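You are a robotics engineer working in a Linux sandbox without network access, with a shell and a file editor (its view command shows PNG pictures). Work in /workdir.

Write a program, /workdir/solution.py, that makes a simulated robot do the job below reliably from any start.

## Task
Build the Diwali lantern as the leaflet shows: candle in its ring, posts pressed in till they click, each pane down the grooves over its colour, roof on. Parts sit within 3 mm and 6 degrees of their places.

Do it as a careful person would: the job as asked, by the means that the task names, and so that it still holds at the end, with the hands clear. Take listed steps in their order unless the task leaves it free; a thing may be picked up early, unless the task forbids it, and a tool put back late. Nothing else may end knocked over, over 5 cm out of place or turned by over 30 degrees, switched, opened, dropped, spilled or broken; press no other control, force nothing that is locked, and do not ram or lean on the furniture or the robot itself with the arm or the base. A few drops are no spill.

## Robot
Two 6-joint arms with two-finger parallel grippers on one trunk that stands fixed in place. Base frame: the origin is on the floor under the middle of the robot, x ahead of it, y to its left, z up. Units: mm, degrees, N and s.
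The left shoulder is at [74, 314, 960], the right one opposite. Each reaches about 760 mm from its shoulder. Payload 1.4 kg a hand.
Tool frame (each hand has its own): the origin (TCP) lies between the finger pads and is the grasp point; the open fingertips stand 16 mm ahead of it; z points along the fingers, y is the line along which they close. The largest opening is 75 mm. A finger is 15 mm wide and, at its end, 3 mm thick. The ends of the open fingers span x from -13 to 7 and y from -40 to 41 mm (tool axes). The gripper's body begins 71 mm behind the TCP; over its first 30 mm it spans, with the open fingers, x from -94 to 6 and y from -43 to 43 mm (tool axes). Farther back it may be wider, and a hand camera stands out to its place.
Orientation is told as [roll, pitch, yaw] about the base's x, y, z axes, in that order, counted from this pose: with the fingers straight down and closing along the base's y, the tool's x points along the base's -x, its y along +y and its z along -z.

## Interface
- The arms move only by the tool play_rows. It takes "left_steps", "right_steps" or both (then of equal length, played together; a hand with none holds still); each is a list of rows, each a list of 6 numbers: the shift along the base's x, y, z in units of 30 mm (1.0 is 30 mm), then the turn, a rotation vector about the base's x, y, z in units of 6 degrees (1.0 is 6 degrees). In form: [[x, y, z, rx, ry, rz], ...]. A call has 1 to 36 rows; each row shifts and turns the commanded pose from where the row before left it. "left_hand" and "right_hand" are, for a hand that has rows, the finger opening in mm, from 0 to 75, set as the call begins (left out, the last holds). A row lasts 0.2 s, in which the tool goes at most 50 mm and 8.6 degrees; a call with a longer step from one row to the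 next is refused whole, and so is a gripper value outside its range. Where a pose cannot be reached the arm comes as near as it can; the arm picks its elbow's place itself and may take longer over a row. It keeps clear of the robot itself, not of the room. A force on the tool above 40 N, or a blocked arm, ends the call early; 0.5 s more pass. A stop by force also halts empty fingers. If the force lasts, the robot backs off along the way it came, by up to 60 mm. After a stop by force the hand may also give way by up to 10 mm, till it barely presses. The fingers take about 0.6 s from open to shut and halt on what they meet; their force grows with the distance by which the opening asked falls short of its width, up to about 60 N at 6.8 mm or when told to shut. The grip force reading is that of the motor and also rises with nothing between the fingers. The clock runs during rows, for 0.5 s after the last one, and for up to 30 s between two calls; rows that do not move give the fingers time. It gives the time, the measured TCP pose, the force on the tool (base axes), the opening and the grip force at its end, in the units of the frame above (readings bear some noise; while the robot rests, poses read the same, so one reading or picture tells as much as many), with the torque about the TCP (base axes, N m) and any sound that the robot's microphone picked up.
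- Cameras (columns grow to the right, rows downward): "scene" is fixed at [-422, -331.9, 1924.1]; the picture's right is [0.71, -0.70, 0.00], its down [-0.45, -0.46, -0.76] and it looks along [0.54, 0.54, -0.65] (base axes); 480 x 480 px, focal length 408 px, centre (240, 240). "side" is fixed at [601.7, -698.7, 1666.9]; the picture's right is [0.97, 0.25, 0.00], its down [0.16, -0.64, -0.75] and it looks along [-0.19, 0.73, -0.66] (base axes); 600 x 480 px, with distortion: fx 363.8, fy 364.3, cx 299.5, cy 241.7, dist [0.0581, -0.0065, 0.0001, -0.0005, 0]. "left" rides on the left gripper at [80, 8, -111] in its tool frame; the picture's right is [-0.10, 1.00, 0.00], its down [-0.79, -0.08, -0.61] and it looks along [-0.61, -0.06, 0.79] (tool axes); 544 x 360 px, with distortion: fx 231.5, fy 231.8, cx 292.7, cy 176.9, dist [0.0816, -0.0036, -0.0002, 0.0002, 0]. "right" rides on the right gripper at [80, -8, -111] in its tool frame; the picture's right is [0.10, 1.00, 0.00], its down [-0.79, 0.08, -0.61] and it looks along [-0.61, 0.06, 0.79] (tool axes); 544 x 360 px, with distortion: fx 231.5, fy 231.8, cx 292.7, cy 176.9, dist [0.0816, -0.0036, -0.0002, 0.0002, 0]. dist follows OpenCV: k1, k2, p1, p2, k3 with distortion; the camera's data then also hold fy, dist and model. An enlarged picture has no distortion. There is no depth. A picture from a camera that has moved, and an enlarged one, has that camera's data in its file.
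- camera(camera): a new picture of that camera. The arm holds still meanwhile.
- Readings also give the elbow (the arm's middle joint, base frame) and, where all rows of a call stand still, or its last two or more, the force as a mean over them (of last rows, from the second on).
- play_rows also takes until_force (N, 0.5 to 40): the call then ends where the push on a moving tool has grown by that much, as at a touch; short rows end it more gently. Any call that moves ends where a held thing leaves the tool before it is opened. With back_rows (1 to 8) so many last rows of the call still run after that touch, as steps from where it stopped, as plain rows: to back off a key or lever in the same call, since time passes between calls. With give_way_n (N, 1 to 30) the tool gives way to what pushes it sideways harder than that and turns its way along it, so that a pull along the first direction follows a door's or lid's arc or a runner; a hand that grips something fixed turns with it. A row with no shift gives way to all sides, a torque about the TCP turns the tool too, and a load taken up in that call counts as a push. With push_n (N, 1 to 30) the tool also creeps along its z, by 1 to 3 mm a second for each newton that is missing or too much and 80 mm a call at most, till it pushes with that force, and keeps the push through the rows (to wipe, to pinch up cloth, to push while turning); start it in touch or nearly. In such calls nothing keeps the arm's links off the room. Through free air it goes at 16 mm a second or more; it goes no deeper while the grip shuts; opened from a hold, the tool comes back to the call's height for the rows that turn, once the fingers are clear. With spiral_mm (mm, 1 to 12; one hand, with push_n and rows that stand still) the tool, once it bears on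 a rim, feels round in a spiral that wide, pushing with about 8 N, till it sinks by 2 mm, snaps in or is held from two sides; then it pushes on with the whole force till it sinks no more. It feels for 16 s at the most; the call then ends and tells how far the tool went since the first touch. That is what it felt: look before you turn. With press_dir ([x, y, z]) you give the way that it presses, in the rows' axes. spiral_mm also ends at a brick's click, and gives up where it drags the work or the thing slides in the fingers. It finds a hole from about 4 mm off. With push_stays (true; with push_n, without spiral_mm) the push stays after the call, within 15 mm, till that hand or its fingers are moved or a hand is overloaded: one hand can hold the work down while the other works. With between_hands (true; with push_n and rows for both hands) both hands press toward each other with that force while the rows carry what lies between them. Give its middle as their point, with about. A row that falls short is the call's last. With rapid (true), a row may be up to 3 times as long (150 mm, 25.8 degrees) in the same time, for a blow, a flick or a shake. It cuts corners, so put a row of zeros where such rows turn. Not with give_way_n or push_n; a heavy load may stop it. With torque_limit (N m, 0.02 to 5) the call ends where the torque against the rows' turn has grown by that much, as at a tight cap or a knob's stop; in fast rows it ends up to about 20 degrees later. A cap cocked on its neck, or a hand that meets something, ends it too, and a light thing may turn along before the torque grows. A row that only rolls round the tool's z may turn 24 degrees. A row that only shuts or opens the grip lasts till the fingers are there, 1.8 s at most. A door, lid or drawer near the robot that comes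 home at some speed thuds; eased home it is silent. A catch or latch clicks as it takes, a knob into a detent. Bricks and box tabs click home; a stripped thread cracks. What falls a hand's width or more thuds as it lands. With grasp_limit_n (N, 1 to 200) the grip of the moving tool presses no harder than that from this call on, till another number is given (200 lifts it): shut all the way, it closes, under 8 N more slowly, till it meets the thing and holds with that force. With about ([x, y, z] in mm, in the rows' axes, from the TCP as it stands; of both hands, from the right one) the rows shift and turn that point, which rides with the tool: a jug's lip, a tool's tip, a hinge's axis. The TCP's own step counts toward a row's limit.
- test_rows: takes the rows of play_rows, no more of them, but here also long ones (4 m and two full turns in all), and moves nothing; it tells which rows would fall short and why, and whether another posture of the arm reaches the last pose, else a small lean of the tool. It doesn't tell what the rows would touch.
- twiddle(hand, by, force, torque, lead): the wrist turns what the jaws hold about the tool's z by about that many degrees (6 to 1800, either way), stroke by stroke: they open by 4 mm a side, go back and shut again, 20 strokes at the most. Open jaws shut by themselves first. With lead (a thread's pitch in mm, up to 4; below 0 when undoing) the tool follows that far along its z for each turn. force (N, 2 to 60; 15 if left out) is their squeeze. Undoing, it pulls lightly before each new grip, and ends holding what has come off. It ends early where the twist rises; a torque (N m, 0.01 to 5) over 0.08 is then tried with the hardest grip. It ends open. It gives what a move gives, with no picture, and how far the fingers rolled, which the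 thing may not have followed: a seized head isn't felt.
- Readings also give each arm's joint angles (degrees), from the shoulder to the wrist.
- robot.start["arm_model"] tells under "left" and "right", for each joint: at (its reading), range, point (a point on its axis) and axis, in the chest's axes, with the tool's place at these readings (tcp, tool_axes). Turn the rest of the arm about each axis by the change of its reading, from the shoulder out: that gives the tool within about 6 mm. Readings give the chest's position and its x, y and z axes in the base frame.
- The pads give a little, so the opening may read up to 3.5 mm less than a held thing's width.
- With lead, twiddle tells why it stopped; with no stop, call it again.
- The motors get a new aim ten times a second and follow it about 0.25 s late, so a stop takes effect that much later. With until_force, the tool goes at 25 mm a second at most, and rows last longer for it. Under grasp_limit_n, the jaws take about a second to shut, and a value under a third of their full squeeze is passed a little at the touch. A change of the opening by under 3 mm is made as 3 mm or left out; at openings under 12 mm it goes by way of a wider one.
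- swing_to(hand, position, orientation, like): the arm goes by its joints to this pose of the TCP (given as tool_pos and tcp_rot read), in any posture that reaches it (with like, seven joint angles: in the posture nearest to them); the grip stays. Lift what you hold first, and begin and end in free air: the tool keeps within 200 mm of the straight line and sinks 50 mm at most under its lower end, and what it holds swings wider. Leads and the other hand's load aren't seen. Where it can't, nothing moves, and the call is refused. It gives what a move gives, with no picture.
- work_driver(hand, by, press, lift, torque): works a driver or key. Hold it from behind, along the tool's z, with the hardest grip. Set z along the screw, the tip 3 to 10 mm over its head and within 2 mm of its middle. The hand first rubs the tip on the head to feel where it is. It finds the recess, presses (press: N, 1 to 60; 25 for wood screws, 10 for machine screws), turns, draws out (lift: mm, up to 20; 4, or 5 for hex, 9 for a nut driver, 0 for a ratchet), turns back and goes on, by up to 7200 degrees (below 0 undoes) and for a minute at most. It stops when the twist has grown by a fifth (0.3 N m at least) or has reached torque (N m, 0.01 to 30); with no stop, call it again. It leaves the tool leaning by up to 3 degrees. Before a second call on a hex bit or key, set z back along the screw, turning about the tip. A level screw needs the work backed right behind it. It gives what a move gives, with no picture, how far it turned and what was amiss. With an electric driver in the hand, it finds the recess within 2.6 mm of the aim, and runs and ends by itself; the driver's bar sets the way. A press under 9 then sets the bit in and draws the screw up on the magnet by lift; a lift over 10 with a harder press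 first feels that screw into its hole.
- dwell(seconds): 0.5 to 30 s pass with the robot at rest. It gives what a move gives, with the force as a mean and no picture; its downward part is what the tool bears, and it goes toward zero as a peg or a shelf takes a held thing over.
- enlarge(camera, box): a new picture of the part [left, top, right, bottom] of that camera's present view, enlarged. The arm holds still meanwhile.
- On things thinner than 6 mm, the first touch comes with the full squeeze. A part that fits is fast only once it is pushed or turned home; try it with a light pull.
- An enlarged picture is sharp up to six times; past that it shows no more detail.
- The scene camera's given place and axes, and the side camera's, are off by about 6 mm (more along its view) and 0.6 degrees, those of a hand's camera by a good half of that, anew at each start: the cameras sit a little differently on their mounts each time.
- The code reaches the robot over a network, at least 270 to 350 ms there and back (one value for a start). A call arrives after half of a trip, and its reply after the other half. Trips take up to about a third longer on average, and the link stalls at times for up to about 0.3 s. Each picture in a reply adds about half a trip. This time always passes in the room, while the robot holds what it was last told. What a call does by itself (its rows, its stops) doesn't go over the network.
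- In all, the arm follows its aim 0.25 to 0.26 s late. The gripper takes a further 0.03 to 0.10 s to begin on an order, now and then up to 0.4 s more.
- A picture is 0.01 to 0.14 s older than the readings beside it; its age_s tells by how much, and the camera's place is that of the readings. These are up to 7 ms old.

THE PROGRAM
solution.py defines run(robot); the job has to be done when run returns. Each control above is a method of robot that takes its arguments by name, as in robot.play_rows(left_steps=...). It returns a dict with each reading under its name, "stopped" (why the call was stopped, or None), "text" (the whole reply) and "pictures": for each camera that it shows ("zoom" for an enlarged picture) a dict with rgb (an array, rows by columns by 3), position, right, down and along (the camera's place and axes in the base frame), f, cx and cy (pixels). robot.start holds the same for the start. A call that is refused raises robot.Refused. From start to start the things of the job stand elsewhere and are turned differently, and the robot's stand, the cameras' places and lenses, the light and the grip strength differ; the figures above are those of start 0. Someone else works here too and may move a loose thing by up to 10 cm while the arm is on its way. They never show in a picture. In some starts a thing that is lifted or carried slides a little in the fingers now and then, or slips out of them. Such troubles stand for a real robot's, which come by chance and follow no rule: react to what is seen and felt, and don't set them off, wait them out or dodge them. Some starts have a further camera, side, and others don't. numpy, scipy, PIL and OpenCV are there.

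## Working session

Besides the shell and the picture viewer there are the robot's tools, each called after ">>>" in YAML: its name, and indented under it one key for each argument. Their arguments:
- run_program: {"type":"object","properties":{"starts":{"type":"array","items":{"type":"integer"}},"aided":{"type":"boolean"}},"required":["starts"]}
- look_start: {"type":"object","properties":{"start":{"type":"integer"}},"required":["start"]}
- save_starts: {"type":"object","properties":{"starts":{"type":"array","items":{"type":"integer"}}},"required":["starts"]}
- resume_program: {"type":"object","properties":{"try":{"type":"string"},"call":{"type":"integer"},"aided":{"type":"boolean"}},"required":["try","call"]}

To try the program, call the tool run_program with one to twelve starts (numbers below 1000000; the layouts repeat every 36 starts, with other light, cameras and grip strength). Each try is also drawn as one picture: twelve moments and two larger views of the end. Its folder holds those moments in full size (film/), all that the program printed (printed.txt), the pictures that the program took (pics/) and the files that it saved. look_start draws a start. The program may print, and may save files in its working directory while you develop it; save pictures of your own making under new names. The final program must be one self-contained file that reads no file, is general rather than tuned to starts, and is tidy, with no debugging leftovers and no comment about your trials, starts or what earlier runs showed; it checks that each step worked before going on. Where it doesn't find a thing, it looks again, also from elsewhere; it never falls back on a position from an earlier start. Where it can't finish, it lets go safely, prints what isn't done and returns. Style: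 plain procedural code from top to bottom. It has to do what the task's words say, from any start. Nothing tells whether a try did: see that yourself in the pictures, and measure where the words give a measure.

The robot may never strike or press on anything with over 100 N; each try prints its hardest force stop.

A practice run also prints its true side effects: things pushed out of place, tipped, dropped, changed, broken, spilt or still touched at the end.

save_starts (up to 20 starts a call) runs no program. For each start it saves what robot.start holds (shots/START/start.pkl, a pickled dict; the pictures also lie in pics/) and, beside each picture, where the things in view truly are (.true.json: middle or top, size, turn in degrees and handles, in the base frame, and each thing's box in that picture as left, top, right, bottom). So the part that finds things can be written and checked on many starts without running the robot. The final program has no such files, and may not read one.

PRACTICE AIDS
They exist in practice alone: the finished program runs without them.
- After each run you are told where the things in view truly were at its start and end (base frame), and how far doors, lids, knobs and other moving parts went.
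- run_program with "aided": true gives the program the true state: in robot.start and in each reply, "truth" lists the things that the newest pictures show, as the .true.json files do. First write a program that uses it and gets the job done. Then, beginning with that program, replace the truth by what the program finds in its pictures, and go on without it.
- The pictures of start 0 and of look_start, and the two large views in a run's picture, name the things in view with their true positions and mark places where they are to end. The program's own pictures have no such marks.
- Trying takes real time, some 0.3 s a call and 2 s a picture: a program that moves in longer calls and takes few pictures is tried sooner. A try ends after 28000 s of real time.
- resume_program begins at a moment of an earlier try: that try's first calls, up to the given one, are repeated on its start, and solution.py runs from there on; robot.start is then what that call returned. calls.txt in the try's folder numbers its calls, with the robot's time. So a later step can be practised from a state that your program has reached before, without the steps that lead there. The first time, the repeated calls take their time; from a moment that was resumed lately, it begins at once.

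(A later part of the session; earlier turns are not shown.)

```bash
cd /workdir && cat src/i_survey.py src/j_job.py src/z_dbg.py; cat show.py
```

```text
# ---------------------------------------------------------------- survey

def sight_base(robot, hand, B):
    """Looks at the base from five very different postures. Returns the sightings."""
    b, sightings = B[:3, 3], []
    poses = [viewpoint(hand, b, bearing(hand, b) + d, tilt, distance, roll)
             for d, tilt, distance, roll in itertools.product((-35, 0, 35), (5, 20, 35), (300, 360), (-12, 12))]
    poses = [T for T in poses if slack(hand, T, columns_of([])) > 8 and T[2, 3] > b[2] + 180]
    if len(poses) < 5:
        return []
    Q = np.array([inverse(hand, T) for T in poses])
    chosen = [norm(Q - Q.mean(0), axis=1).argmax()]
    while len(chosen) < 5:
        chosen.append(np.min([norm(Q - Q[k], axis=1) for k in chosen], 0).argmax())
    for k in sorted(chosen, key=lambda k: Q[k, 5]):
        move(robot, hand, [poses[k]])
        view = look(robot, hand, b + ring(115, 0, 8))
        T = find_base(view, [b[2]])
        if T is not None:
            T, _, spread = fit([view], BASE, T, [15, 15, 15, 4, 4, 4])
            sightings.append((hand, view["q"], inv(view["pose"]) @ T, spread))
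            b = T[:3, 3]
    return sightings


def get_bearings(robot):
    """Calibrates the cameras on the fingers and the arms on the base. Returns the base's pose, or None."""
    B, sightings = None, []
    for hand in HANDS:
        travel(robot, hand, parking(hand))
    for hand, side in HANDS.items():
        mounted, seen = False, []
        for x, y, heading, tilt in ((330, 200, -25, 15), (290, 130, -15, 0), (370, 200, -35, 10), (300, 260, -50, 5), (400, 100, -30, 20)):
            move(robot, hand, [shift(x, y * side, 1005) @ pointing(heading * side, tilt)])
            mounted = mounted or fit_mount(look(robot, hand, apply(tool(hand), [(0, 50, 20), (0, -50, 20), (0, 0, -15)])), hand)
            view = look(robot, hand)
            view["white"] = ARMS[hand]["white"] = white_of(view)
            B = find_base(view, range(700, 850, 35)) if B is None else B
            if mounted and B is not None:
                seen = sight_base(robot, hand, B)
                B = B if len(seen) > 2 else None
            if len(seen) > 2:
                break
        travel(robot, hand, parking(hand))
        if len(seen) < 3:
            return None
        sightings += seen
    return calibrate(sightings)


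def look_around(robot, hand, spots, count, tried):
    """Takes wide pictures from the poses that together show these spots best, away from the views tried."""
    columns, eyes, poses, shown = columns_of(standing_parts()), [], [], []
    z = max(spots[0, 2] + 270, columns[:, 2].max() + 70)
    for x, y, heading, tilt in itertools.product(range(240, 600, 60), range(0, 560, 70), range(-90, 91, 30), (0, 12, 24)):
        T = shift(x, y * HANDS[hand], z) @ pointing(heading, tilt)
        if slack(hand, T, columns) > 10 and (ARMS[OTHER[hand]]["load"] is None or hands_apart(T, tool(OTHER[hand])) > 90):
            camera = T @ ARMS[hand]["mount"]
            c = apply(inv(camera), [spots, spots + (0, 0, 125)])
            inside = (abs(c[..., 0]) < 0.9 * c[..., 2]) & (abs(c[..., 1] + 0.35 * c[..., 2]) < 0.38 * c[..., 2])
            shown.append(inside.all(0) / norm(c[0], axis=1))
            eyes.append(camera[:3, 3])
            poses.append(T)
    need, fresh, chosen, views = np.ones(len(spots)), np.ones(len(poses)), [], []
    for view in tried:
        fresh[norm(eyes - view["pose"][:3, 3], axis=1) < 50] *= 0.3
    for _ in range(count):
        k = (fresh * (shown @ need)).argmax()
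        need[shown[k] > 0] *= 0.35
        fresh[norm(eyes - eyes[k], axis=1) < 70] *= 0.3
        chosen.append(poses[k])
    for T in sorted(chosen, key=lambda T: yaw_of(T @ DOWN) * HANDS[hand]):
        travel(robot, hand, T)
        views.append(look(robot, hand))
        if part_of("base")["pose"] is not None:
            register(views[-1], part_of("base")["pose"])
    return views


def places_for(views, kind, board):
    """Scored places where the views may show a part of this kind standing."""
    if kind == "pane":
        return [place for colour in HUES for place in scan(views, pane_looks(colour), board, range(0, 180, 30), 4.0, 25, 5)]
    if kind == "post":
        return scan(views, POST_LOOKS, board + 14, (30,), 3.0, 20, 12)
    if kind == "candle":
        return scan(views, CANDLE_LOOKS, board, (0,), 3.0, 30, 3)
    return scan(views, ROOF_LOOKS if kind == "roof" else BASE_LOOKS, board + 14 * (kind == "base"), range(0, 60, 10), 5.0, 60, 3)


def inspect(robot, hand, part):
    """Checks in a picture from near by that a part is at its rough pose, and measures it."""
    columns, middle = columns_of(standing_parts()), extent(part).mean(0)
    poses = [viewpoint(hand, middle, bearing(hand, middle) + d, tilt, distance)
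             for d, tilt, distance in itertools.product((0, -30, 30, -60, 60), (10, 0, 20, 35), (270, 320, 380))]
    travel(robot, hand, max(poses, key=lambda T: min(slack(hand, T, columns), T[2, 3] - columns[:, 2].max() - 40, 8)))
    return check_standing(robot, hand, part, 16, 8)


def add_part(kind, pose, colour=None):
    PARTS.append({"kind": kind, "pose": pose, "seat": None, "colour": colour})
    return PARTS[-1]


def survey(robot):
    """Calibrates the robot and finds every part."""
    B = get_bearings(robot)
    for _ in range(2):
        B = get_bearings(robot) if B is None else B
    if B is None:
        raise Trouble("the base was not found")
    base, board, views, found = add_part("base", B), B[2, 3] - 14, [], {}
    base["seat"] = np.eye(4)
    for _ in range(3):
        fresh = []
        for hand, side in HANDS.items():
            spots = np.array([(x, y * side, board) for x in range(240, 661, 30) for y in range(30, 511, 30)])
            dbg("tag", "survey")  #DBG
            fresh += look_around(robot, hand, spots, 6, views)
            dbg("tag", "x")  #DBG
            travel(robot, hand, parking(hand))
        views += fresh
        for kind in {"post", "pane", "candle", "roof"} - set(found):
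            places = places_for(fresh, kind, board)
            T = lay_pattern(places, RACK if kind == "post" else ROW) if kind in FIXTURES else places[0][1] if places else None
            dbg("found", kind, T, [round(float(s), 2) for s, _ in places])  #DBG
            found.update({} if T is None else {kind: T})
        if len(found) == 4:
            break
    else:
        raise Trouble("not found: " + ", ".join({"post", "pane", "candle", "roof"} - set(found)))
    base["marks"] = marks_on(views, B)
    add_part("candle", found["candle"])
    for spot in RACK:
        add_part("post", found["post"] @ standing(*spot, 30))
    for spot in ROW:
        T = found["pane"] @ shift(*spot)
        add_part("pane", T, colour_at(views, apply(T, PANE_FACE)))
    add_part("roof", found["roof"])
    dbg("survey", [(p["kind"], p["pose"], p["colour"]) for p in PARTS], base["marks"])  #DBG


def find_again(robot, part):
    """Looks for a part round the place where it was last known, then farther afield."""
    last, views = part["pose"], []
    board = part_of("base")["pose"][2, 3] - 14
    free = [hand for hand in HANDS if ARMS[hand]["load"] is None]
    hand = max(free, key=lambda hand: HANDS[hand] * last[1, 3])
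    for reach, count in ((110, 3), (160, 4), (320, 6)):
        part["pose"] = None
        spots = [(last[0, 3] + x, last[1, 3] + y, board) for x, y in itertools.product(np.linspace(-reach, reach, 9), repeat=2)]
        dbg("tag", "again")  #DBG
        views += look_around(robot, hand, np.array(spots), count, views)
        dbg("tag", "x")  #DBG
        taken = np.array([p["pose"][:2, 3] for p in standing_parts() if p["seat"] is None or part["kind"] != "base"] + [(0, 0)])
        places = [(s, T) for s, T in places_for(views[-count:], part["kind"], board) if norm(taken - T[:2, 3], axis=1).min() > 30]
        for _, T in sorted(places, key=lambda place: -place[0])[:3]:
            note_pose(part, T @ turn("z", 60 * round((yaw_of(last) - yaw_of(T)) / 60) * (part["kind"] == "base")))
            if inspect(robot, hand, part):
                return
    note_pose(part, last)
    raise Trouble("the %s was not found again" % part["kind"])


# ---------------------------------------------------------------- the job

def holder(part):
    return next((hand for hand in HANDS if ARMS[hand]["load"] is part), None)


def regroup(robot, trouble):
    """After a trouble: sees what the hands still hold, lifts them clear and looks for what is missing."""
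    print("Trying again:", trouble.args[0])
    dbg("retry", trouble.args[0])  #DBG
    missing = list(trouble.args[1:])
    for hand, arm in ARMS.items():
        part = arm["load"]
        glide(robot, hand, [arm["q"]] * 5)
        if part is not None and (part["kind"] == "base" or not holds(hand, part)):
            note_pose(part, standing(*tool(hand)[:2, 3], part["home"][2, 3], yaw_of(tool(hand) @ inv(part["grip"]))))
            let_go(robot, hand, part)
            missing = [p for p in missing if p is not part] + [part]
        hanging = 0 if arm["load"] is None else part["grip"][2, 3] - KINDS[part["kind"]]["foot"] - 25
        move(robot, hand, [shift(0, 0, 10) @ tool(hand), raised(hand, tool(hand), safe_height() + hanging)], 15)
    for part in missing:
        find_again(robot, part)


def persist(robot, step, *args):
    """Does a step, and does it again after mending what went wrong."""
    for _ in range(5):
        try:
            return step(robot, *args)
        except (Trouble, robot.Refused) as trouble:
            regroup(robot, trouble if isinstance(trouble, Trouble) else Trouble(str(trouble)))
    step(robot, *args)


def centre_base(robot):
    """Brings the base to the free spot beside the pane row where both arms reach all round it best."""
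    base, panes = part_of("base"), [p for p in PARTS if p["kind"] == "pane"]
    row = standing(*np.mean([p["pose"][:3, 3] for p in panes], 0), yaw_of(panes[0]["pose"]))
    side = np.sign(apply(inv(row), base["pose"][:3, 3])[1])
    spots = apply(row, [(x, y * side, 0) for x in range(-85, 86, 5) for y in range(130, 260, 3)])[:, :2]
    keep = {"post": 130, "pane": 130, "candle": 125, "roof": 185}
    crowding = np.max([keep[p["kind"]] - norm(spots - p["pose"][:2, 3], axis=1) for p in PARTS if p is not base], 0)
    spot = spots[(norm(spots - (340, 0), axis=1) + 10 * np.maximum(crowding, 0)).argmin()]
    if norm(spot - base["pose"][:2, 3]) > 15 or abs(wrap(bearing("right", spot) - yaw_of(base["pose"]), 60)) > 8:
        move_base(robot, standing(*spot, 0, bearing("right", spot)))


def seat_for(part):
    """The free seat that the part is to take: for posts the farthest from the arm first, for panes the nearest."""
    base = part_of("base")
    if part["kind"] in ("candle", "roof"):
        return shift(0, 0, 103 if part["kind"] == "roof" else 0)
    if part["kind"] == "post":
        seats = [shift(*socket) for socket in SOCKETS]
    else:
        seats = [turn("z", 60 * k) @ shift(60.62, 0, 0) for k in range(6) if base["marks"][k] == part["colour"]]
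    seats = [T for T in seats if all(p["seat"] is None or norm(p["seat"][:3, 3] - T[:3, 3]) > 5 for p in PARTS)]
    if not seats:
        raise Trouble("there is no free place for a %s pane" % part["colour"])
    shoulder = (60, 300 * np.sign(part.get("home", part["pose"])[1, 3] - base["pose"][1, 3]))
    seats.sort(key=lambda T: norm((base["pose"] @ T)[:2, 3] - shoulder))
    return seats[-1 if part["kind"] == "post" else 0]


def fit_part(robot, part):
    seat = seat_for(part)
    put_in(robot, holder(part) or pick_up(robot, part, seat), part, seat)


def put_back(robot, hand):
    """Sets what the hand holds down where it was taken from."""
    part = ARMS[hand]["load"]
    way = way_out(hand, part["kind"], part["home"], part["grip"], (0, 35), columns_of(standing_parts()))[0]
    move(robot, hand, [raised(hand, tool(hand), way[2][2, 3]), way[2], way[1]])
    land(robot, hand, way[0], 25, free=False)
    part["pose"] = part["home"]
    let_go(robot, hand, part)


def run(robot):
    wake(robot)
    dbg("truth", robot.start.get("truth"))  #DBG
    try:
        survey(robot)
        persist(robot, centre_base)
        for kind in ("candle", "post", "pane", "roof"):
            for part in sorted((p for p in PARTS if p["kind"] == kind), key=lambda p: p["pose"][0, 3] - 0.3 * p["pose"][1, 3]):
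                persist(robot, fit_part, part)
        print("The lantern is built.")
    except (Trouble, robot.Refused) as trouble:
        left = [p["kind"] for p in PARTS if p["seat"] is None]
        print("Stopped: %s. Not done: %s." % (trouble.args[0], ", ".join(left) or "all of the lantern"))
    finally:  #DBG
        dump()  #DBG
    for hand in HANDS:
        if ARMS[hand]["load"] is not None:
            put_back(robot, hand)
    for hand in HANDS:
        travel(robot, hand, parking(hand))
    dump()  #DBG


LOG = []
def dbg(kind, *a):
    if kind == 'play':
        h, r = a; LOG.append(dict(kind=kind, h=h, cmd=ARMS[h]['command'].copy(), tool=tool(h), r={k: v for k, v in r.items() if k not in ('pictures','truth')}))
    elif kind == 'look':
        h, v = a; v['id'] = sum(l['kind'] == 'look' for l in LOG)
        LOG.append(dict(kind=kind, h=h, width=ARMS[h]['width'], mount=ARMS[h]['mount'].copy(), **{k: np.copy(v[k]) for k in ('pose', 'f', 'q', 'centre', 'id')}))
    else:
        LOG.append(dict(kind=kind, a=a))


def dump():
    import pickle
    pickle.dump(LOG, open('log.pkl', 'wb'))
import sys,pickle,numpy as np,glob
np.set_printoptions(precision=1,suppress=True,linewidth=200)
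exec(open('/workdir/src/a_geom.py').read())
d=sorted(glob.glob('/workdir/runs/'+sys.argv[1]+'*'))[-1]; kinds=sys.argv[2].split(',') if len(sys.argv)>2 else None
L=pickle.load(open(d+'/log.pkl','rb')); n=0
def f(a):
    if isinstance(a,np.ndarray) and a.shape==(4,4): return 'P(%.1f %.1f %.1f y%.1f l%.1f)'%(*a[:3,3],yaw_of(a),lean_of(a))
    if isinstance(a,np.ndarray): return str(a.round(2)) if a.size<20 else '[%d rms %.2f]'%(a.size,np.sqrt((a**2).mean()))
    if isinstance(a,float): return '%.2f'%a
    return str(a)[:200]
lo,hi=(int(sys.argv[3]),int(sys.argv[4])) if len(sys.argv)>4 else (0,10**9)
for l in L:
    k=l['kind']
    if k in('play','look'): n+=1
    if not lo<=n<=hi: continue
    if k=='play':
        r=l['r']; h=l['h']
        if (kinds and 'play' in kinds) or r['stopped'] or 'heard' in r['text'] or 'out of reach' in r['text']:
            print(n,'play',h,'t%.0f'%r['time_s'],l['tool'][:3,3],'F',np.array(r[h+'_ft_force']),'w',r[h+'_grip_width'],r['stopped'],[x for x in r['text'].splitlines() if x.startswith('heard') or 'out of reach' in x])
    elif k=='look':
        if kinds and 'look' in kinds: print(n,'look',l['h'],l['id'])
    elif k not in('truth','tag') and (not kinds or k in kinds or 'all' in kinds): print(n,k,*[f(a) for a in l['a']])
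```

>>> run_program:
  starts: [1,2]

```text
start 1: the program ran to its end; ended at 140 s after 86 calls; force stops 0; side effects: none; picture: runs/023_start1/film.png
truly, at the start (base frame, mm): lantern base middle [494.0, 148.0, 764.0], turned 93.0 degrees; battery candle middle [393.0, 400.0, 784.0], turned 145.0 degrees; pink lantern pane middle [346.0, -86.0, 807.0], turned -90.0 degrees; yellow lantern pane middle [446.0, -86.0, 807.0], turned -90.0 degrees; green lantern pane middle [496.0, -86.0, 807.0], turned -90.0 degrees; pink lantern pane middle [546.0, -86.0, 807.0], turned -90.0 degrees; yellow lantern pane middle [596.0, -86.0, 807.0], turned -90.0 degrees; green lantern pane middle [396.0, -86.0, 807.0], turned -90.0 degrees; lantern roof middle [501.0, -252.0, 790.0], turned 30.0 degrees; lantern post middle [401.0, 249.0, 818.0], turned -90.0 degrees; lantern post middle [471.0, 249.0, 818.0], turned -90.0 degrees; lantern post middle [541.0, 249.0, 818.0], turned -90.0 degrees; lantern post middle [401.0, 309.0, 818.0], turned -90.0 degrees; lantern post middle [471.0, 309.0, 818.0], turned -90.0 degrees; lantern post middle [541.0, 309.0, 818.0], turned -90.0 degrees; teacloth middle [495.0, 583.0, 768.0], its own corners [[462.0, 568.0, 745.0], [531.0, 512.0, 746.0], [575.0, 652.0, 746.0], [405.0, 635.0, 746.0]], 29% lying open
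truly, at the end (base frame, mm): lantern base middle [494.0, 148.0, 764.0], turned 93.0 degrees; battery candle middle [393.0, 400.0, 784.0], turned 145.0 degrees; pink lantern pane middle [346.0, -86.0, 807.0], turned -90.0 degrees; yellow lantern pane middle [446.0, -86.0, 807.0], turned -90.0 degrees; green lantern pane middle [496.0, -86.0, 807.0], turned -90.0 degrees; pink lantern pane middle [546.0, -86.0, 807.0], turned -90.0 degrees; yellow lantern pane middle [596.0, -86.0, 807.0], turned -90.0 degrees; green lantern pane middle [396.0, -86.0, 807.0], turned -90.0 degrees; lantern roof middle [501.0, -252.0, 790.0], turned 30.0 degrees; lantern post middle [401.0, 249.0, 818.0], turned -90.0 degrees; lantern post middle [471.0, 249.0, 818.0], turned -90.0 degrees; lantern post middle [541.0, 249.0, 818.0], turned -90.0 degrees; lantern post middle [401.0, 309.0, 818.0], turned -90.0 degrees; lantern post middle [471.0, 309.0, 818.0], turned -90.0 degrees; lantern post middle [541.0, 309.0, 818.0], turned -90.0 degrees; teacloth middle [495.0, 583.0, 768.0], its own corners [[462.0, 568.0, 745.0], [531.0, 512.0, 746.0], [575.0, 652.0, 746.0], [405.0, 635.0, 746.0]], 29% lying open
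Stopped: the base was not found. Not done: all of the lantern.

start 2: the program ran to its end; ended at 397 s after 233 calls; force stops 0; side effects: none; picture: runs/023_start2/film.png
truly, at the start (base frame, mm): lantern base middle [445.0, 0.0, 764.0], turned -85.0 degrees; battery candle middle [357.0, 238.0, 784.0], turned 45.0 degrees; pink lantern pane middle [296.0, -236.0, 807.0], turned -90.0 degrees; yellow lantern pane middle [396.0, -236.0, 807.0], turned -90.0 degrees; green lantern pane middle [446.0, -236.0, 807.0], turned -90.0 degrees; pink lantern pane middle [496.0, -236.0, 807.0], turned -90.0 degrees; yellow lantern pane middle [546.0, -236.0, 807.0], turned -90.0 degrees; green lantern pane middle [346.0, -236.0, 807.0], turned -90.0 degrees; lantern roof middle [458.0, -404.0, 790.0], turned 45.0 degrees; lantern post middle [351.0, 99.0, 818.0], turned -90.0 degrees; lantern post middle [421.0, 99.0, 818.0], turned -90.0 degrees; lantern post middle [491.0, 99.0, 818.0], turned -90.0 degrees; lantern post middle [351.0, 159.0, 818.0], turned -90.0 degrees; lantern post middle [421.0, 159.0, 818.0], turned -90.0 degrees; lantern post middle [491.0, 159.0, 818.0], turned -90.0 degrees; teacloth middle [445.0, 433.0, 768.0], its own corners [[412.0, 418.0, 745.0], [481.0, 362.0, 746.0], [525.0, 502.0, 746.0], [355.0, 485.0, 746.0]], 29% lying open
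truly, at the end (base frame, mm): lantern base middle [349.0, -27.0, 764.0], turned -75.0 degrees; battery candle middle [350.0, -27.0, 798.0], turned 86.0 degrees; pink lantern pane middle [296.0, -236.0, 807.0], turned -90.0 degrees; yellow lantern pane middle [396.0, -236.0, 807.0], turned -90.0 degrees; green lantern pane middle [446.0, -236.0, 807.0], turned -90.0 degrees; pink lantern pane middle [496.0, -236.0, 807.0], turned -90.0 degrees; yellow lantern pane middle [546.0, -236.0, 807.0], turned -90.0 degrees; green lantern pane middle [346.0, -236.0, 807.0], turned -90.0 degrees; lantern roof middle [458.0, -404.0, 790.0], turned 45.0 degrees; lantern post middle [331.0, -95.0, 818.0], turned -135.0 degrees; lantern post middle [421.0, 99.0, 818.0], turned -90.0 degrees; lantern post middle [491.0, 99.0, 818.0], turned -90.0 degrees; lantern post middle [399.0, -77.0, 818.0], turned -135.0 degrees; lantern post middle [419.0, 285.0, 763.0], turned 124.0 degrees; lantern post middle [491.0, 159.0, 818.0], turned -90.0 degrees; teacloth middle [445.0, 433.0, 768.0], its own corners [[412.0, 418.0, 745.0], [481.0, 362.0, 746.0], [525.0, 502.0, 746.0], [355.0, 485.0, 746.0]], 29% lying open
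Trying again: the fingers missed the candle
Trying again: the post is not where it was
Stopped: the post was not found again. Not done: post, post, post, post, pane, pane, pane, pane, pane, pane, roof.
```

```bash
cd /workdir && python show.py 023_start1 | head -40; ls runs/023_start1/pics | head -50; python show.py 023_start2 | tail -60
```

```text
000_left.json
000_left.png
000_right.json
000_right.png
000_scene.json
000_scene.png
000_side.json
000_side.png
005_zoom.json
005_zoom.png
006_zoom.json
006_zoom.png
008_zoom.json
008_zoom.png
011_zoom.json
011_zoom.png
014_zoom.json
014_zoom.png
016_zoom.json
016_zoom.png
018_zoom.json
018_zoom.png
022_zoom.json
022_zoom.png
023_zoom.json
023_zoom.png
026_zoom.json
026_zoom.png
028_zoom.json
028_zoom.png
031_zoom.json
031_zoom.png
033_zoom.json
033_zoom.png
039_zoom.json
039_zoom.png
040_zoom.json
040_zoom.png
043_zoom.json
043_zoom.png
046_zoom.json
046_zoom.png
048_zoom.json
048_zoom.png
051_zoom.json
051_zoom.png
053_zoom.json
053_zoom.png
057_zoom.json
057_zoom.png
152 seated post 58 P(394.1 -79.7 770.1 y-15.4 l0.5) P(344.3 -30.2 762.2 y44.3 l0.6) 0.74 1 [-0.1  0.   0.6  0.5 -0.1  0.3]
152 plan post 14.80 left 20 300
154 standing post 59 P(346.6 99.2 766.6 y28.7 l0.0) P(347.6 99.4 766.6 y29.6 l0.3) 0.81
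155 land left 50 True [ 0.7  0.1 -0.3  0.  -0.4  0.2] [-0.  -0.1  0.2 -0.5  0.3 -0.2] [-0.  -0.1  0.4 -0.9 -0.  -0.4] [1 0 0 0 1 1] [-34.3  15.4  27.8  26.7   0.3  -6.2] [  0.    4.6   6.7 -11.4   0.    0. ]
159 held post 60 P(346.3 99.3 915.6 y29.4 l0.4) P(346.0 98.6 915.6 y29.3 l0.4) 0.75
162 held post 61 P(323.4 -97.6 846.8 y-15.8 l0.2) P(323.4 -97.4 847.0 y-15.7 l0.1) 0.79
163 land left 8 True [-0.9  1.3 -2.1  0.1  0.2  0. ] [ 0.  -0.1  0.6 -0.3 -0.1 -0. ] [ 0.  -0.1  0.3 -0.6 -0.2 -0.2] [1 1 0 0 1 1] [-54.9  40.4 -15.9  46.3  -7.2  17.2] [ 0.   0.   1.2 -1.6  0.   0. ]
165 held post 62 P(325.1 -95.6 788.4 y-15.6 l0.2) P(325.0 -95.4 788.4 y-15.6 l0.2) 0.71
165 frame 62 P(345.2 -29.7 769.5 y44.3 l0.0) P(344.7 -30.4 769.6 y44.3 l0.3) 0.85
165 frame 63 P(345.2 -29.7 769.5 y44.3 l0.0) P(342.7 -30.0 761.9 y44.2 l0.6) 0.79
165 measure post 62 P(325.0 -95.4 788.4 y-15.6 l0.2) P(344.7 -30.4 769.6 y44.3 l0.3) [-1.4  2.  18.5  0.4  0.3  0.1] [0.3 0.5 0.6 0.4 0.3 0.7]
165 measure post 63 P(324.9 -96.2 788.3 y-15.7 l1.0) P(344.7 -30.4 769.6 y44.3 l0.3) [-1.2  1.2 18.3  1.1  0.7  0. ] [0.2 1.8 1.5 0.5 0.2 0.7]
165 fused post [-1.2  1.7 17.9  0.8  0.6 -0.1] [0.1 0.2 0.2 0.2 0.1 0.4]
166 land left 8 True [-0.  -2.   0.8  0.1  0.1  0.1] [-0.1  0.5 -1.   0.7  0.  -0.2] [-0.   0.   0.  -0.6 -0.1 -0.2] [1 1 0 0 1 1] [-54.8  39.5 -14.4  45.1  -7.5  17.1] [ 0.   0.   1.2 -1.6  0.   0. ]
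168 held post 64 P(325.6 -99.4 792.3 y-15.5 l0.6) P(325.7 -99.5 792.3 y-15.6 l0.7) 0.73
168 frame 64 P(344.5 -30.1 769.7 y44.5 l0.0) P(344.7 -30.2 769.8 y44.4 l0.3) 0.85
168 frame 65 P(344.5 -30.1 769.7 y44.5 l0.0) P(342.5 -30.0 761.8 y44.2 l0.6) 0.79
168 measure post 64 P(325.7 -99.5 792.3 y-15.6 l0.7) P(344.7 -30.2 769.8 y44.4 l0.3) [ 0.5 -1.9 22.1 -0.3 -0.2  0. ] [0.3 0.5 0.6 0.4 0.3 0.6]
168 measure post 65 P(325.5 -100.5 792.3 y-15.7 l0.1) P(344.7 -30.2 769.8 y44.4 l0.3) [ 0.6 -3.  22.2  0.3  0.1 -0.1] [0.2 1.8 1.4 0.6 0.2 0.7]
168 fused post [ 0.6 -2.2 21.6  0.   0.1 -0.1] [0.1 0.2 0.2 0.2 0.1 0.4]
169 land left 8 True [-0.   1.5 -0.6  0.3  0.1 -0.1] [ 0.1  0.1 -0.1  0.3  0.   0.2] [ 0.1 -0.3  0.5 -0.9 -0.1 -0.1] [1 1 0 0 1 1] [-54.8  39.6 -14.6  45.3  -7.5  16.9] [ 0.   0.   1.2 -1.6  0.   0. ]
171 held post 66 P(325.6 -95.6 791.1 y-15.6 l0.4) P(325.7 -95.4 791.1 y-15.5 l0.3) 0.73
171 frame 66 P(344.5 -30.0 769.9 y44.5 l0.0) P(344.6 -29.4 771.3 y44.3 l0.1) 0.87
171 frame 67 P(344.5 -30.0 769.9 y44.5 l0.0) P(342.3 -29.9 761.8 y44.2 l0.7) 0.78
171 measure post 66 P(325.7 -95.4 791.1 y-15.5 l0.3) P(344.6 -29.4 771.3 y44.3 l0.1) [-0.5  1.3 19.8 -0.2 -0.2  0.2] [0.3 0.5 0.6 0.4 0.3 0.7]
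171 measure post 67 P(324.4 -96.1 788.4 y-15.8 l0.8) P(344.6 -29.4 771.3 y44.3 l0.1) [-1.5  0.3 17.   0.8  0.2 -0.2] [0.2 1.8 1.5 0.5 0.2 0.7]
171 fused post [-0.9  0.1 17.6  0.7  0.2 -1.4] [0.1 0.2 0.2 0.2 0.1 0.4]
172 entry post 2.97 [-0.2 -1.1  5.   0.2 -0.4 -1.3]
173 press 6 -2.71 
174 press 12 -3.99 
175 press 18 -4.89 
176 play left t305 [322.2 -91.5 846.9] F [-0.3  0.  21.6] w 19.3 None ['heard: snap']
176 press 24 -6.97 heard: snap
181 frame 68 P(343.5 -28.1 772.4 y45.9 l0.0) P(341.9 -29.6 762.1 y44.3 l0.6) 0.78
181 seated post 68 P(326.4 -96.2 773.2 y-14.0 l0.6) P(341.9 -29.6 762.1 y44.3 l0.6) 0.75 1 [-0.1 -0.2  0.8  0.6  0.1  0.1]
181 plan post 14.51 left 20 300
183 standing post 69 P(417.9 157.6 766.6 y28.7 l0.0) P(421.3 175.1 766.2 y30.0 l0.6) 0.12
183 retry the post is not where it was
189 register 70 0.69 2.00
191 register 71 0.68 0.71
193 register 72 0.69 6.73
195 standing post 73 P(455.0 155.0 772.4 y30.0 l0.0) P(462.2 169.1 773.5 y29.4 l0.2) 0.22
197 standing post 74 P(503.0 -193.0 772.4 y30.0 l0.0) P(493.2 -203.5 773.9 y33.2 l0.2) 0.15
199 standing post 75 P(386.0 101.0 772.4 y30.0 l0.0) P(400.5 109.8 773.6 y28.0 l0.3) 0.19
201 register 76 0.62 15.00
203 register 77 0.63 18.87
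205 register 78 0.94 1.97
207 register 79 0.93 6.77
209 standing post 80 P(374.0 -40.0 772.4 y30.0 l0.0) P(373.0 -49.6 772.8 y33.2 l0.4) 0.26
211 standing post 81 P(356.0 -163.0 772.4 y30.0 l0.0) P(345.4 -171.2 773.0 y30.9 l0.6) 0.15
213 standing post 82 P(362.0 -184.0 772.4 y30.0 l0.0) P(362.1 -189.4 773.3 y27.4 l0.4) 0.21
215 register 83 0.67 9.57
217 register 84 0.66 10.57
219 register 85 0.65 20.35
221 register 86 0.75 7.30
223 register 87 0.00 0.00
225 register 88 0.00 0.00
227 standing post 89 P(317.0 -61.0 772.4 y30.0 l0.0) P(314.6 -75.5 773.0 y27.5 l0.4) 0.27
229 standing post 90 P(377.0 -40.0 772.4 y30.0 l0.0) P(374.3 -47.2 772.0 y33.3 l0.4) 0.25
231 standing post 91 P(515.0 -184.0 772.4 y30.0 l0.0) P(511.1 -190.3 772.8 y29.2 l0.2) 0.15
```

View /workdir/runs/023_start2/film.png

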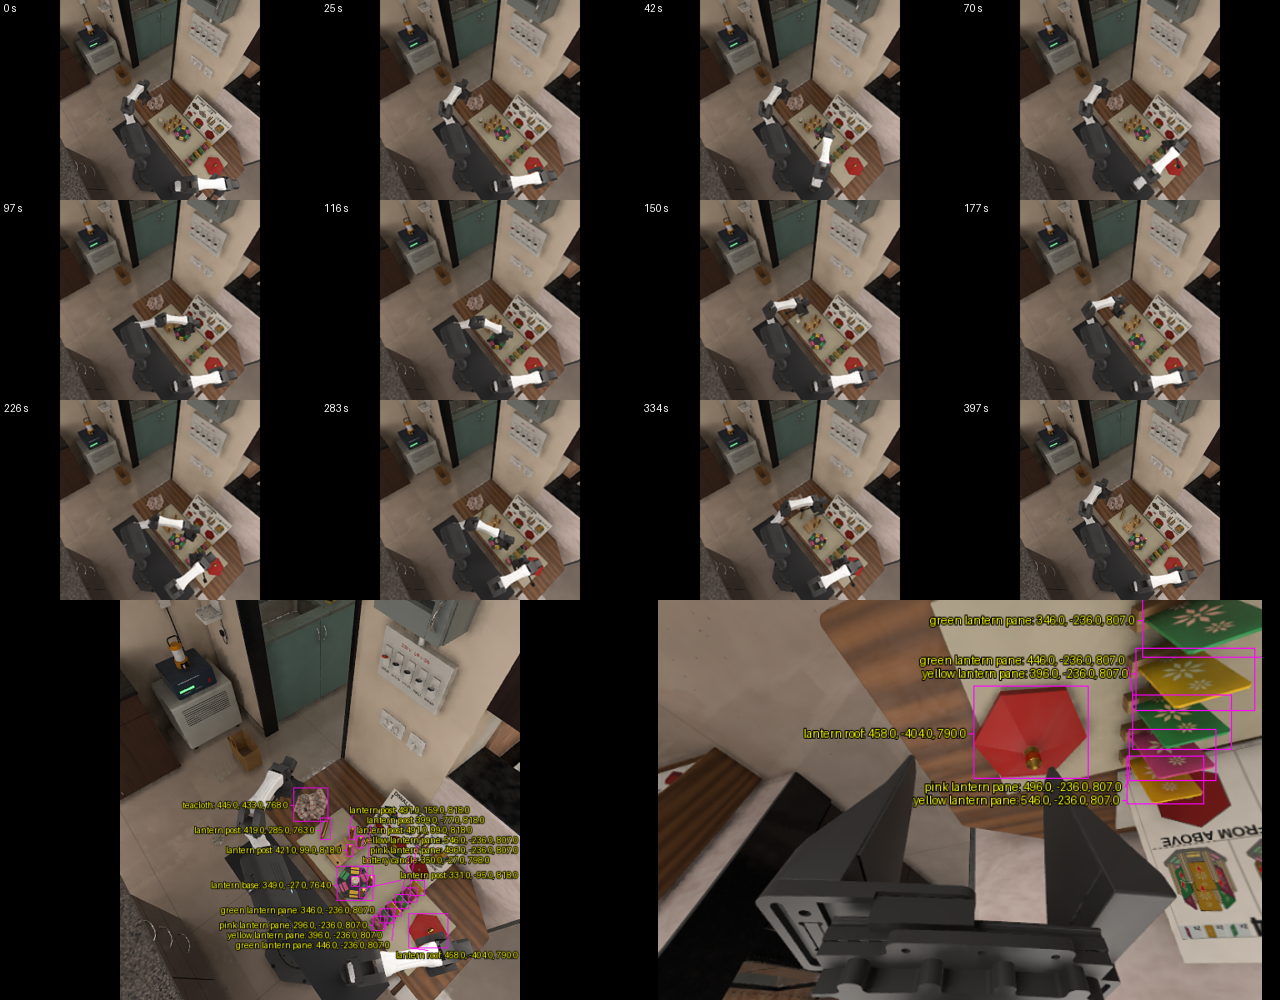

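```bash
cd /workdir && python show.py 023_start2 standing,plan,retry,held,land,play,look,survey,found,carried 55 130; cat t40.py
```

```text
55 look right 25
56 play right t86 [ 289.1 -431.4  999. ] F [-1.2  1.6 -2.1] w 75.1 None []
56 found roof P(450.0 -405.0 752.6 y40.0 l0.0) [0.31]
56 found candle P(353.0 239.0 752.6 y0.0 l0.0) [0.3]
56 found pane P(416.0 -237.3 752.6 y-1.0 l0.0) [0.7, 0.52, 0.43, 0.41, 0.37, 0.64, 0.39, 0.36, 0.32, 0.3, 0.79, 0.67, 0.47, 0.46, 0.4]
56 found post P(417.2 127.6 766.6 y-1.3 l0.0) [0.32, 0.23, 0.2, 0.2, 0.18, 0.17, 0.17, 0.16, 0.14, 0.13]
56 survey [('base', array([[  0.8,  -0.6,   0. , 442.5],
       [  0.6,   0.8,   0. ,  -1.8],
       [  0. ,   0. ,   1. , 766.6],
       [  0. ,   0. ,   0. ,   1. ]]), None), ('candle', array([[  1. ,   0. ,  ['yellow', 'green', 'pink', 'yellow', 'green', 'pink']
56 plan base (24.7, 'left', 5, np.float64(-58.31126327903772)) P(442.5 -1.8 766.6 y35.0 l0.0) P(339.6 -30.9 766.6 y43.9 l0.0)
57 play left t97 [442.8  -3.5 815.3] F [-5.5  2.7  0.5] w 64.1 None []
58 look left 26
58 standing base 26 P(442.5 -1.8 766.6 y35.0 l0.0) P(441.6 -3.4 767.4 y34.9 l0.1) 0.90
59 play left t100 [440.   -1.8 784.5] F [-0.9  1.   1.8] w 64.1 None []
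59 land left 23.50 False [-1.2  1.4  0.6  0.1  0.1 -0.1] [ 0.  -0.4  0.7 -0.1  0.   0.1] [0. 0. 0. 0. 0. 0.] [1 0 0 0 1 1] [-36.8  66.2 -43.7  62.5  -0.  -16. ] [ 0.   1.2  3.  -4.2  0.   0. ]
60 play left t103 [440.   -2.2 784.5] F [-3.   2.2  1.7] w 46.8 None []
61 play left t105 [439.2  -1.7 786.7] F [-1.2  0.8 -9.8] w 46.8 None []
62 play left t106 [439.4  -1.4 787. ] F [ -2.9   1.1 -13. ] w 46.8 None []
63 play left t108 [439.8  -1.6 787.6] F [  1.7  -0.9 -12.8] w 46.8 None []
64 play left t109 [439.6  -1.2 791.2] F [ -3.3   1.9 -15. ] w 46.8 None []
65 play left t110 [439.4  -1.2 791.6] F [ -1.2   1.5 -15.5] w 46.8 None []
66 play left t114 [341.2 -30.5 789.2] F [  4.3  -3.4 -13.8] w 46.8 None []
67 play left t116 [341.  -30.4 785.5] F [ 2.7 -1.  -0.2] w 46.8 None []
67 carried P(343.0 -31.0 766.6 y43.9 l0.0) 12
68 play left t118 [341.4 -30.2 785.6] F [ 1.3 -1.2  0.2] w 46.8 None []
69 play left t120 [341.3 -30.2 785.6] F [0.8 0.  0.7] w 63.7 None []
70 play left t121 [340.7 -29.  807.7] F [ 0.6  0.7 -1.3] w 63.7 None []
71 look left 27
71 standing base 27 P(343.0 -31.0 766.6 y43.9 l0.0) P(343.7 -30.7 768.7 y43.9 l0.6) 0.91
72 play left t127 [ 288.8  429.8 1002.7] F [2.3 0.8 1.8] w 74.9 None []
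72 plan candle 14.97 left 15 345
73 play left t131 [348.5 237.9 840.5] F [0.7 0.1 1.4] w 65.9 None []
74 look left 28
74 standing candle 28 P(353.0 239.0 752.6 y0.0 l0.0) P(353.7 238.6 751.4 y-0.4 l0.6) 0.82
75 play left t135 [375.7 231.4 795.8] F [-0.7  0.   7.5] w 65.9 None []
75 land left 51 True [24.7 -7.7 14.1 -2.3 -5.6 -0.6] [ 0.2 -1.8 -0.9 -3.2 -1.3  0.4] [0. 0. 0. 0. 0. 0.] [1 0 0 0 1 1] [-11.   19.6  40.4  14.9  -2.2   1.7] [  0.    8.    4.4 -12.5   0.    0. ]
76 play left t139 [352.  241.  781.5] F [-1.2 -0.5  0.7] w 0.0 None []
77 play left t140 [351.9 242.1 781.5] F [-0.4 -0.3  2.8] w 0.0 None []
78 play left t142 [347.8 243.7 780.3] F [0.7 0.  0.4] w 65.9 None []
79 play left t144 [343.6 246.  838.3] F [ 0.2  0.3 -0.8] w 65.9 None []
79 retry the fingers missed the candle
80 play left t146 [341.3 248.  840.2] F [-0.5  0.3 -0.2] w 65.9 None []
81 play left t148 [337.9 250.4 929.3] F [-0.7  1.  -2.2] w 65.9 None []
82 play right t150 [ 289.6 -433.   999.4] F [-0.7  0.8 -0.4] w 75.1 None []
83 play right t152 [ 290.4 -433.1 1000.5] F [ 2.8 -1.2  1.8] w 75.1 None []
84 play left t154 [ 236.7  350.2 1026.9] F [-0.1 -1.8 -1.9] w 74.9 None []
85 look left 29
86 play left t156 [ 235.2  210.4 1024.3] F [-0.3  2.  -2.9] w 74.9 None []
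87 look left 30
88 play left t159 [ 297.   212.2 1024.9] F [-0.5  0.2 -0.9] w 74.9 None []
89 look left 31
90 play left t162 [304.2 243.  933.6] F [ 0.5 -1.3  1.7] w 74.9 None []
91 look left 32
91 standing candle 32 P(329.0 239.0 754.7 y0.0 l0.0) P(327.2 250.5 749.8 y-0.1 l0.5) 0.83
91 plan candle 14.20 left 20 270
92 play left t167 [322.4 256.5 841.9] F [ 0.1 -0.8  1.6] w 66.2 None []
93 look left 33
93 standing candle 33 P(327.2 250.5 749.8 y-0.1 l0.5) P(324.0 249.4 750.6 y-0.2 l1.0) 0.83
94 play left t171 [319.6 253.9 781.2] F [-0.5 -0.2  1. ] w 66.2 None []
94 land left 51 True [-4.5  1.7  0.5  0.4  0.4 -0.1] [-0.  -0.6  0.6  0.4  0.4  0.1] [-0.1 -0.1  0.1  0.5  0.5 -0.2] [1 0 0 0 1 1] [ -6.2  16.9  44.   26.4 -21.1  81. ] [  0.    8.4   4.6 -13.    0.    0. ]
95 play left t174 [319.4 254.2 780.1] F [-0.2 -0.8  1.2] w 36.5 None []
96 play left t175 [322.7 255.3 815.3] F [ 0.  -0.4 -1.5] w 36.5 None []
97 play left t177 [322.  257.1 935.7] F [-0.1  0.  -1.9] w 36.5 None []
98 look left 34
98 held candle 34 P(321.5 252.0 906.2 y-0.5 l0.9) P(321.4 251.2 907.2 y-0.3 l2.0) 0.73
99 play right t181 [ 238.1 -237.5  996.9] F [1.1 0.2 1.1] w 75.1 None []
100 play left t185 [335.3 -26.1 878.9] F [ 1.3 -0.8  1.6] w 36.5 None []
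101 look left 35
101 held candle 35 P(339.9 -30.7 850.5 y43.9 l0.5) P(339.7 -30.6 850.7 y43.9 l0.3) 0.78
102 play left t188 [336.9 -23.3 815.3] F [-0.1  0.   0.6] w 36.5 None []
102 land left 8 True [-2.3  2.8 -0.6  1.   0.4  0. ] [-0.1  0.1 -0.2  1.1  0.4 -0. ] [-0.1  0.3 -0.3  0.3  0.3 -0.3] [1 1 1 0 1 1] [-48.7  34.3   8.   27.1  -0.1  -5. ] [ 0.   0.   0.  -1.5  0.   0. ]
103 look left 36
104 look right 37
104 held candle 36 P(341.2 -27.4 787.0 y43.9 l1.0) P(341.2 -27.5 786.8 y43.7 l1.2) 0.79
105 play left t191 [337.5 -22.9 813.7] F [0.  0.1 0.7] w 36.5 None []
105 land left 8 True [-2.6  1.6 -2.3  0.6  0.4 -0.1] [-0.2  0.2  0.2  0.3  0.1  0. ] [-0.   0.2 -0.2 -0.2  0.1 -0.3] [1 1 1 0 1 1] [-48.5  33.8   8.9  26.2  -0.1  -5.5] [ 0.   0.   0.  -1.5  0.   0. ]
106 look left 38
107 look right 39
107 held candle 38 P(342.0 -27.4 785.2 y44.3 l0.3) P(342.0 -27.4 785.2 y44.4 l0.3) 0.77
108 play left t195 [340.5 -22.4 814.6] F [0.4 1.2 0.5] w 36.5 None []
108 land left 8 True [ 0.4  2.1 -1.4  0.4  0.2  0.1] [ 0.2  0.2 -0.   0.2  0.1  0.2] [ 0.1  0.3 -0.2 -0.6 -0.  -0.3] [1 1 1 0 1 1] [-48.4  33.8   9.   26.1  -0.2  -5.3] [ 0.   0.   0.  -1.5  0.   0. ]
109 look left 40
110 look right 41
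110 held candle 40 P(345.1 -27.1 786.1 y44.5 l0.1) P(345.1 -27.1 786.1 y44.7 l0.2) 0.75
111 play left t199 [340.4 -23.6 815.2] F [-0.8  1.4  0.7] w 36.5 None []
111 land left 8 True [ 0.3  1.  -0.6  0.2  0.1 -0. ] [ 0.1  0.1 -0.   0.1 -0.   0.1] [-0.1  0.2 -0.1 -0.8 -0.1 -0.4] [1 1 1 0 1 1] [-48.5  33.8   9.   26.1  -0.2  -5.2] [ 0.   0.   0.  -1.5  0.   0. ]
112 look left 42
113 look right 43
113 held candle 42 P(345.0 -28.3 786.8 y44.4 l0.2) P(345.0 -28.3 786.8 y44.6 l0.2) 0.77
114 play left t201 [340.7 -24.8 797.7] F [-0.4  0.3  1.8] w 36.5 None []
115 play left t203 [340.6 -25.  797.9] F [-2.   1.4  1.2] w 36.5 None []
116 play left t205 [341.6 -25.2 798.1] F [0.  0.9 0.7] w 65.5 None []
117 play left t206 [344.4 -27.2 854.7] F [-0.6 -0.1 -1.4] w 65.5 None []
118 play left t208 [347.6 -28.8 926.1] F [-0.8  0.8 -0.5] w 74.5 None []
119 look right 44
119 plan post 14.55 left 20 300
120 play left t212 [350.5 157.6 910.1] F [ 1.4 -0.8  1.6] w 45.5 None []
121 look left 45
121 standing post 45 P(347.9 159.2 766.6 y28.7 l0.0) P(347.3 160.5 766.1 y29.5 l0.2) 0.84
122 play left t216 [346.4 159.7 847.7] F [-0.5  0.8  1.1] w 45.5 None []
122 land left 50 True [ 2.7 -2.7  0.9 -0.3 -0.5 -0.1] [-0.2  0.2 -0.4 -0.4  0.  -0.1] [-0.1  0.2 -0.1 -0.9 -0.  -0.5] [1 0 0 0 1 1] [-24.8   9.4  35.4  25.1  -2.9   2.8] [  0.   5.   7. -12.   0.   0.]
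123 play left t218 [346.5 160.  847.7] F [-0.4 -0.6  1.5] w 19.3 None []
124 play left t219 [345.  161.9 880.7] F [-0.2  0.7 -1.2] w 19.3 None []
125 play left t221 [347.7 159.9 994.5] F [ 0.   0.6 -0.6] w 19.3 None []
126 look left 46
126 held post 46 P(348.0 159.7 912.9 y29.7 l0.2) P(348.1 159.6 912.3 y29.8 l0.1) 0.74
127 play right t223 [ 285.6 -285.   998.6] F [-0.9  1.2 -1.1] w 75.1 None []
128 play left t226 [390.6 -79.8 928.7] F [-2.8  1.5 -2.3] w 19.3 None []
129 look left 47
129 held post 47 P(391.1 -80.4 846.5 y-15.4 l0.1) P(391.0 -80.3 846.8 y-15.3 l0.3) 0.79
130 play left t229 [392.3 -79.  871.3] F [-0.2  0.   0.8] w 19.3 None []
130 land left 8 True [-1.5  0.1  0.  -0.   0.1  0.1] [-0.1 -0.2  0.4 -0.1 -0.  -0.2] [ 0.   0.   0.1 -0.6 -0.1 -0.4] [1 1 0 0 1 1] [-47.   48.7 -30.4  53.5 -10.4  24.7] [ 0.   0.   1.5 -1.7  0.   0. ]
exec(open('devlib.py').read()); exec(src('a_geom.py','b_arm.py','c_vision.py','d_models.py','e_find.py','g_plan.py','z_dbg.py'))
d=sorted(glob.glob('runs/'+sys.argv[1]+'*'))[-1]; L,V,truth=load_run(d)
ids=[int(a) for a in sys.argv[3:]]
ims=[]
for i in ids:
    im=ready(V[i])['rgb'].copy(); cv2.putText(im,str(i)+V[i]['h'][0],(3,16),0,.6,(0,255,255),2); ims.append(im)
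tile(ims,int(sys.argv[2]))
```

```bash
cd /workdir && python t40.py 023_start2 3 28 29 31 32 45 46 59 60 69 70 71 72
```

```text
(no output)
```

View /workdir/v/a.png

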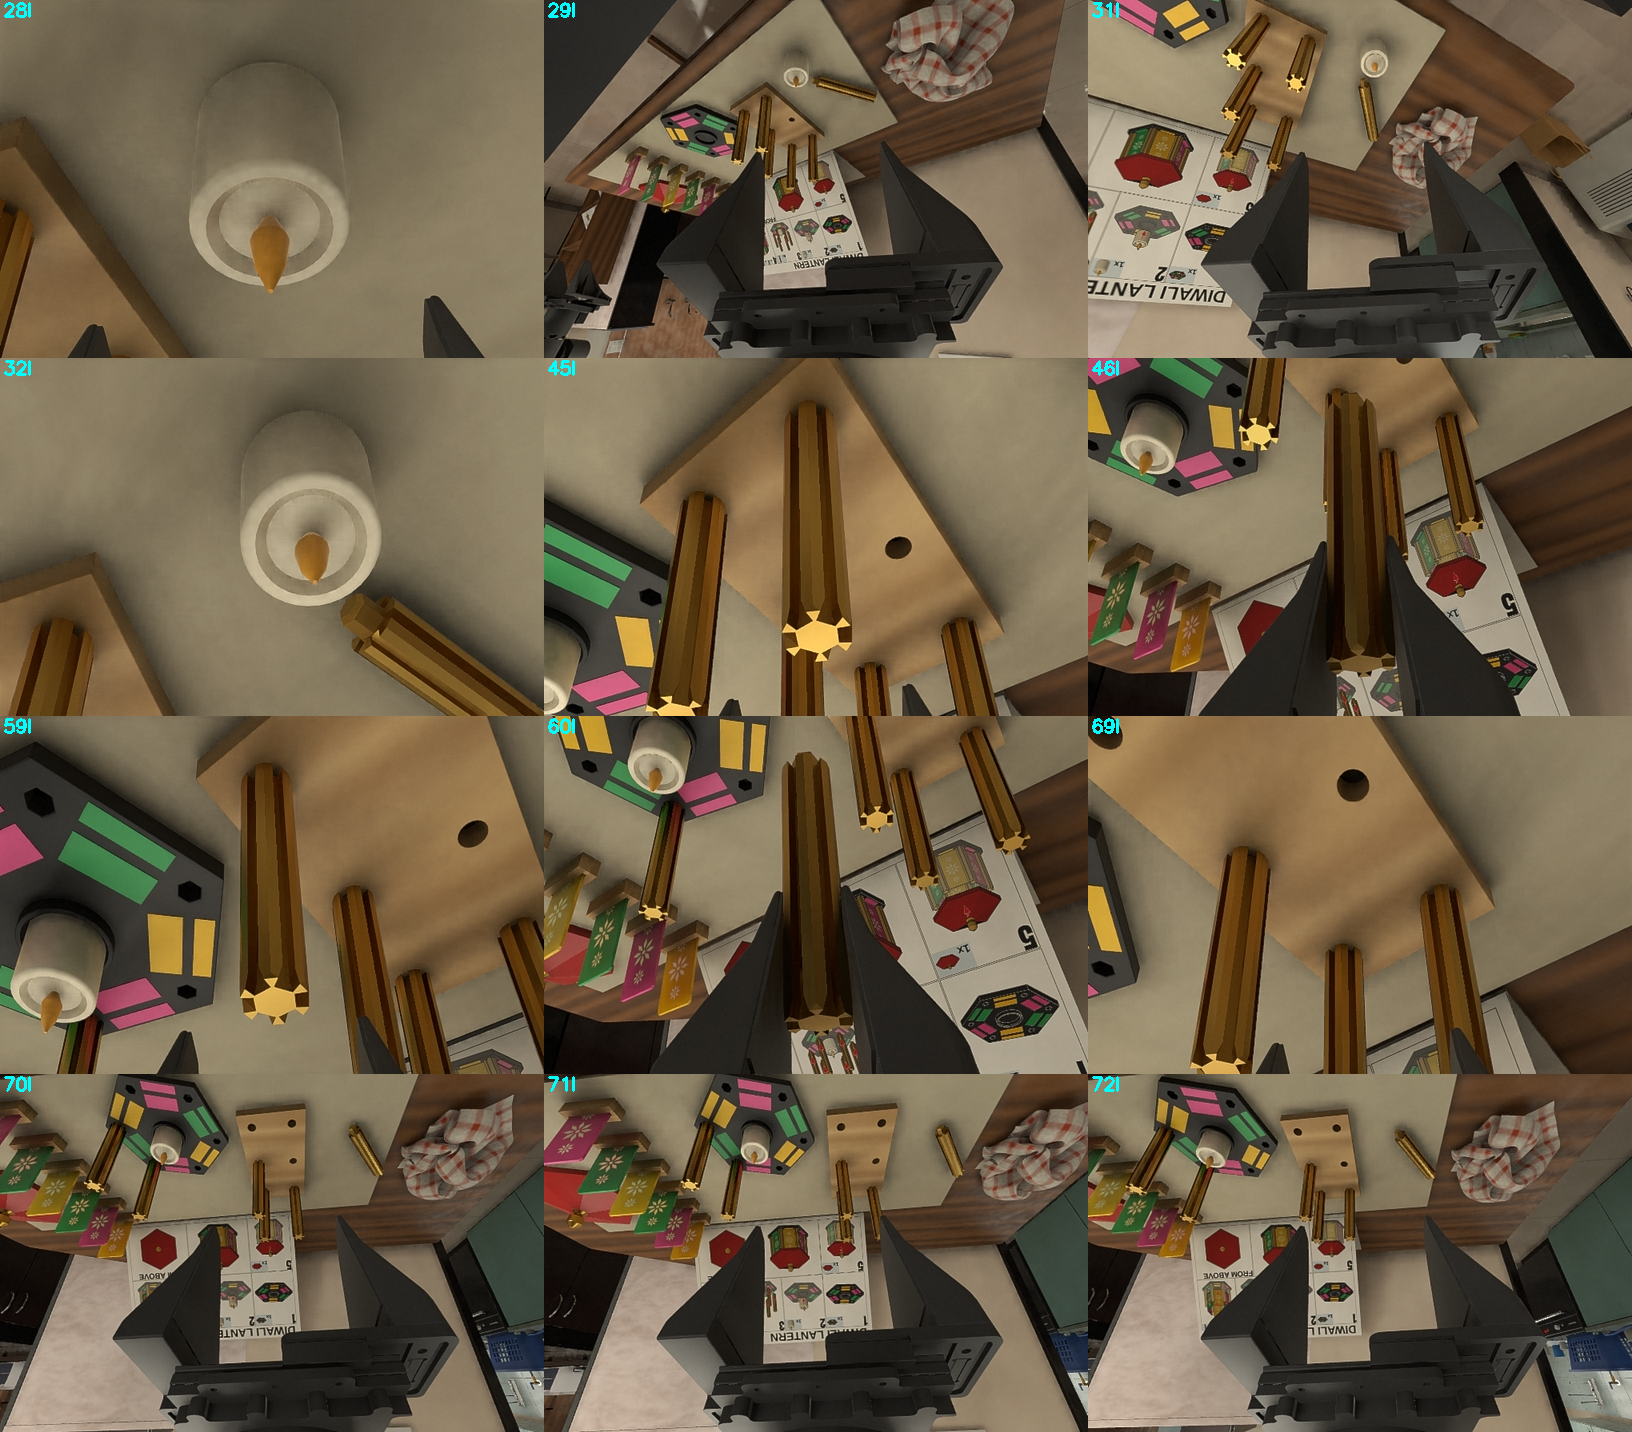

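```bash
cd /workdir && sed -n 70,82p runs/023_start2/calls.txt | cut -c1-200; cat > probe_pics.py <<'E'
import numpy as np
from PIL import Image
def run(robot):
    for cam in ('scene','side','left','right'):
        try:
            r=robot.camera(camera=cam)
        except Exception as e:
            print(cam,e); continue
        print(cam,[(t.get('name'),t.get('middle')) for t in r.get('truth',[]) if 'post' in t.get('name','') or 'candle' in t.get('name','')])
E
cp probe_pics.py solution.py
```

```text
70 121.0 s play_rows
71 121.3 s enlarge
72 127.0 s play_rows
73 130.6 s play_rows
74 130.9 s enlarge
75 134.6 s play_rows
76 138.6 s play_rows
77 139.9 s play_rows
78 142.1 s play_rows
79 143.9 s play_rows
80 145.8 s play_rows
81 148.2 s play_rows
82 150.0 s play_rows
```

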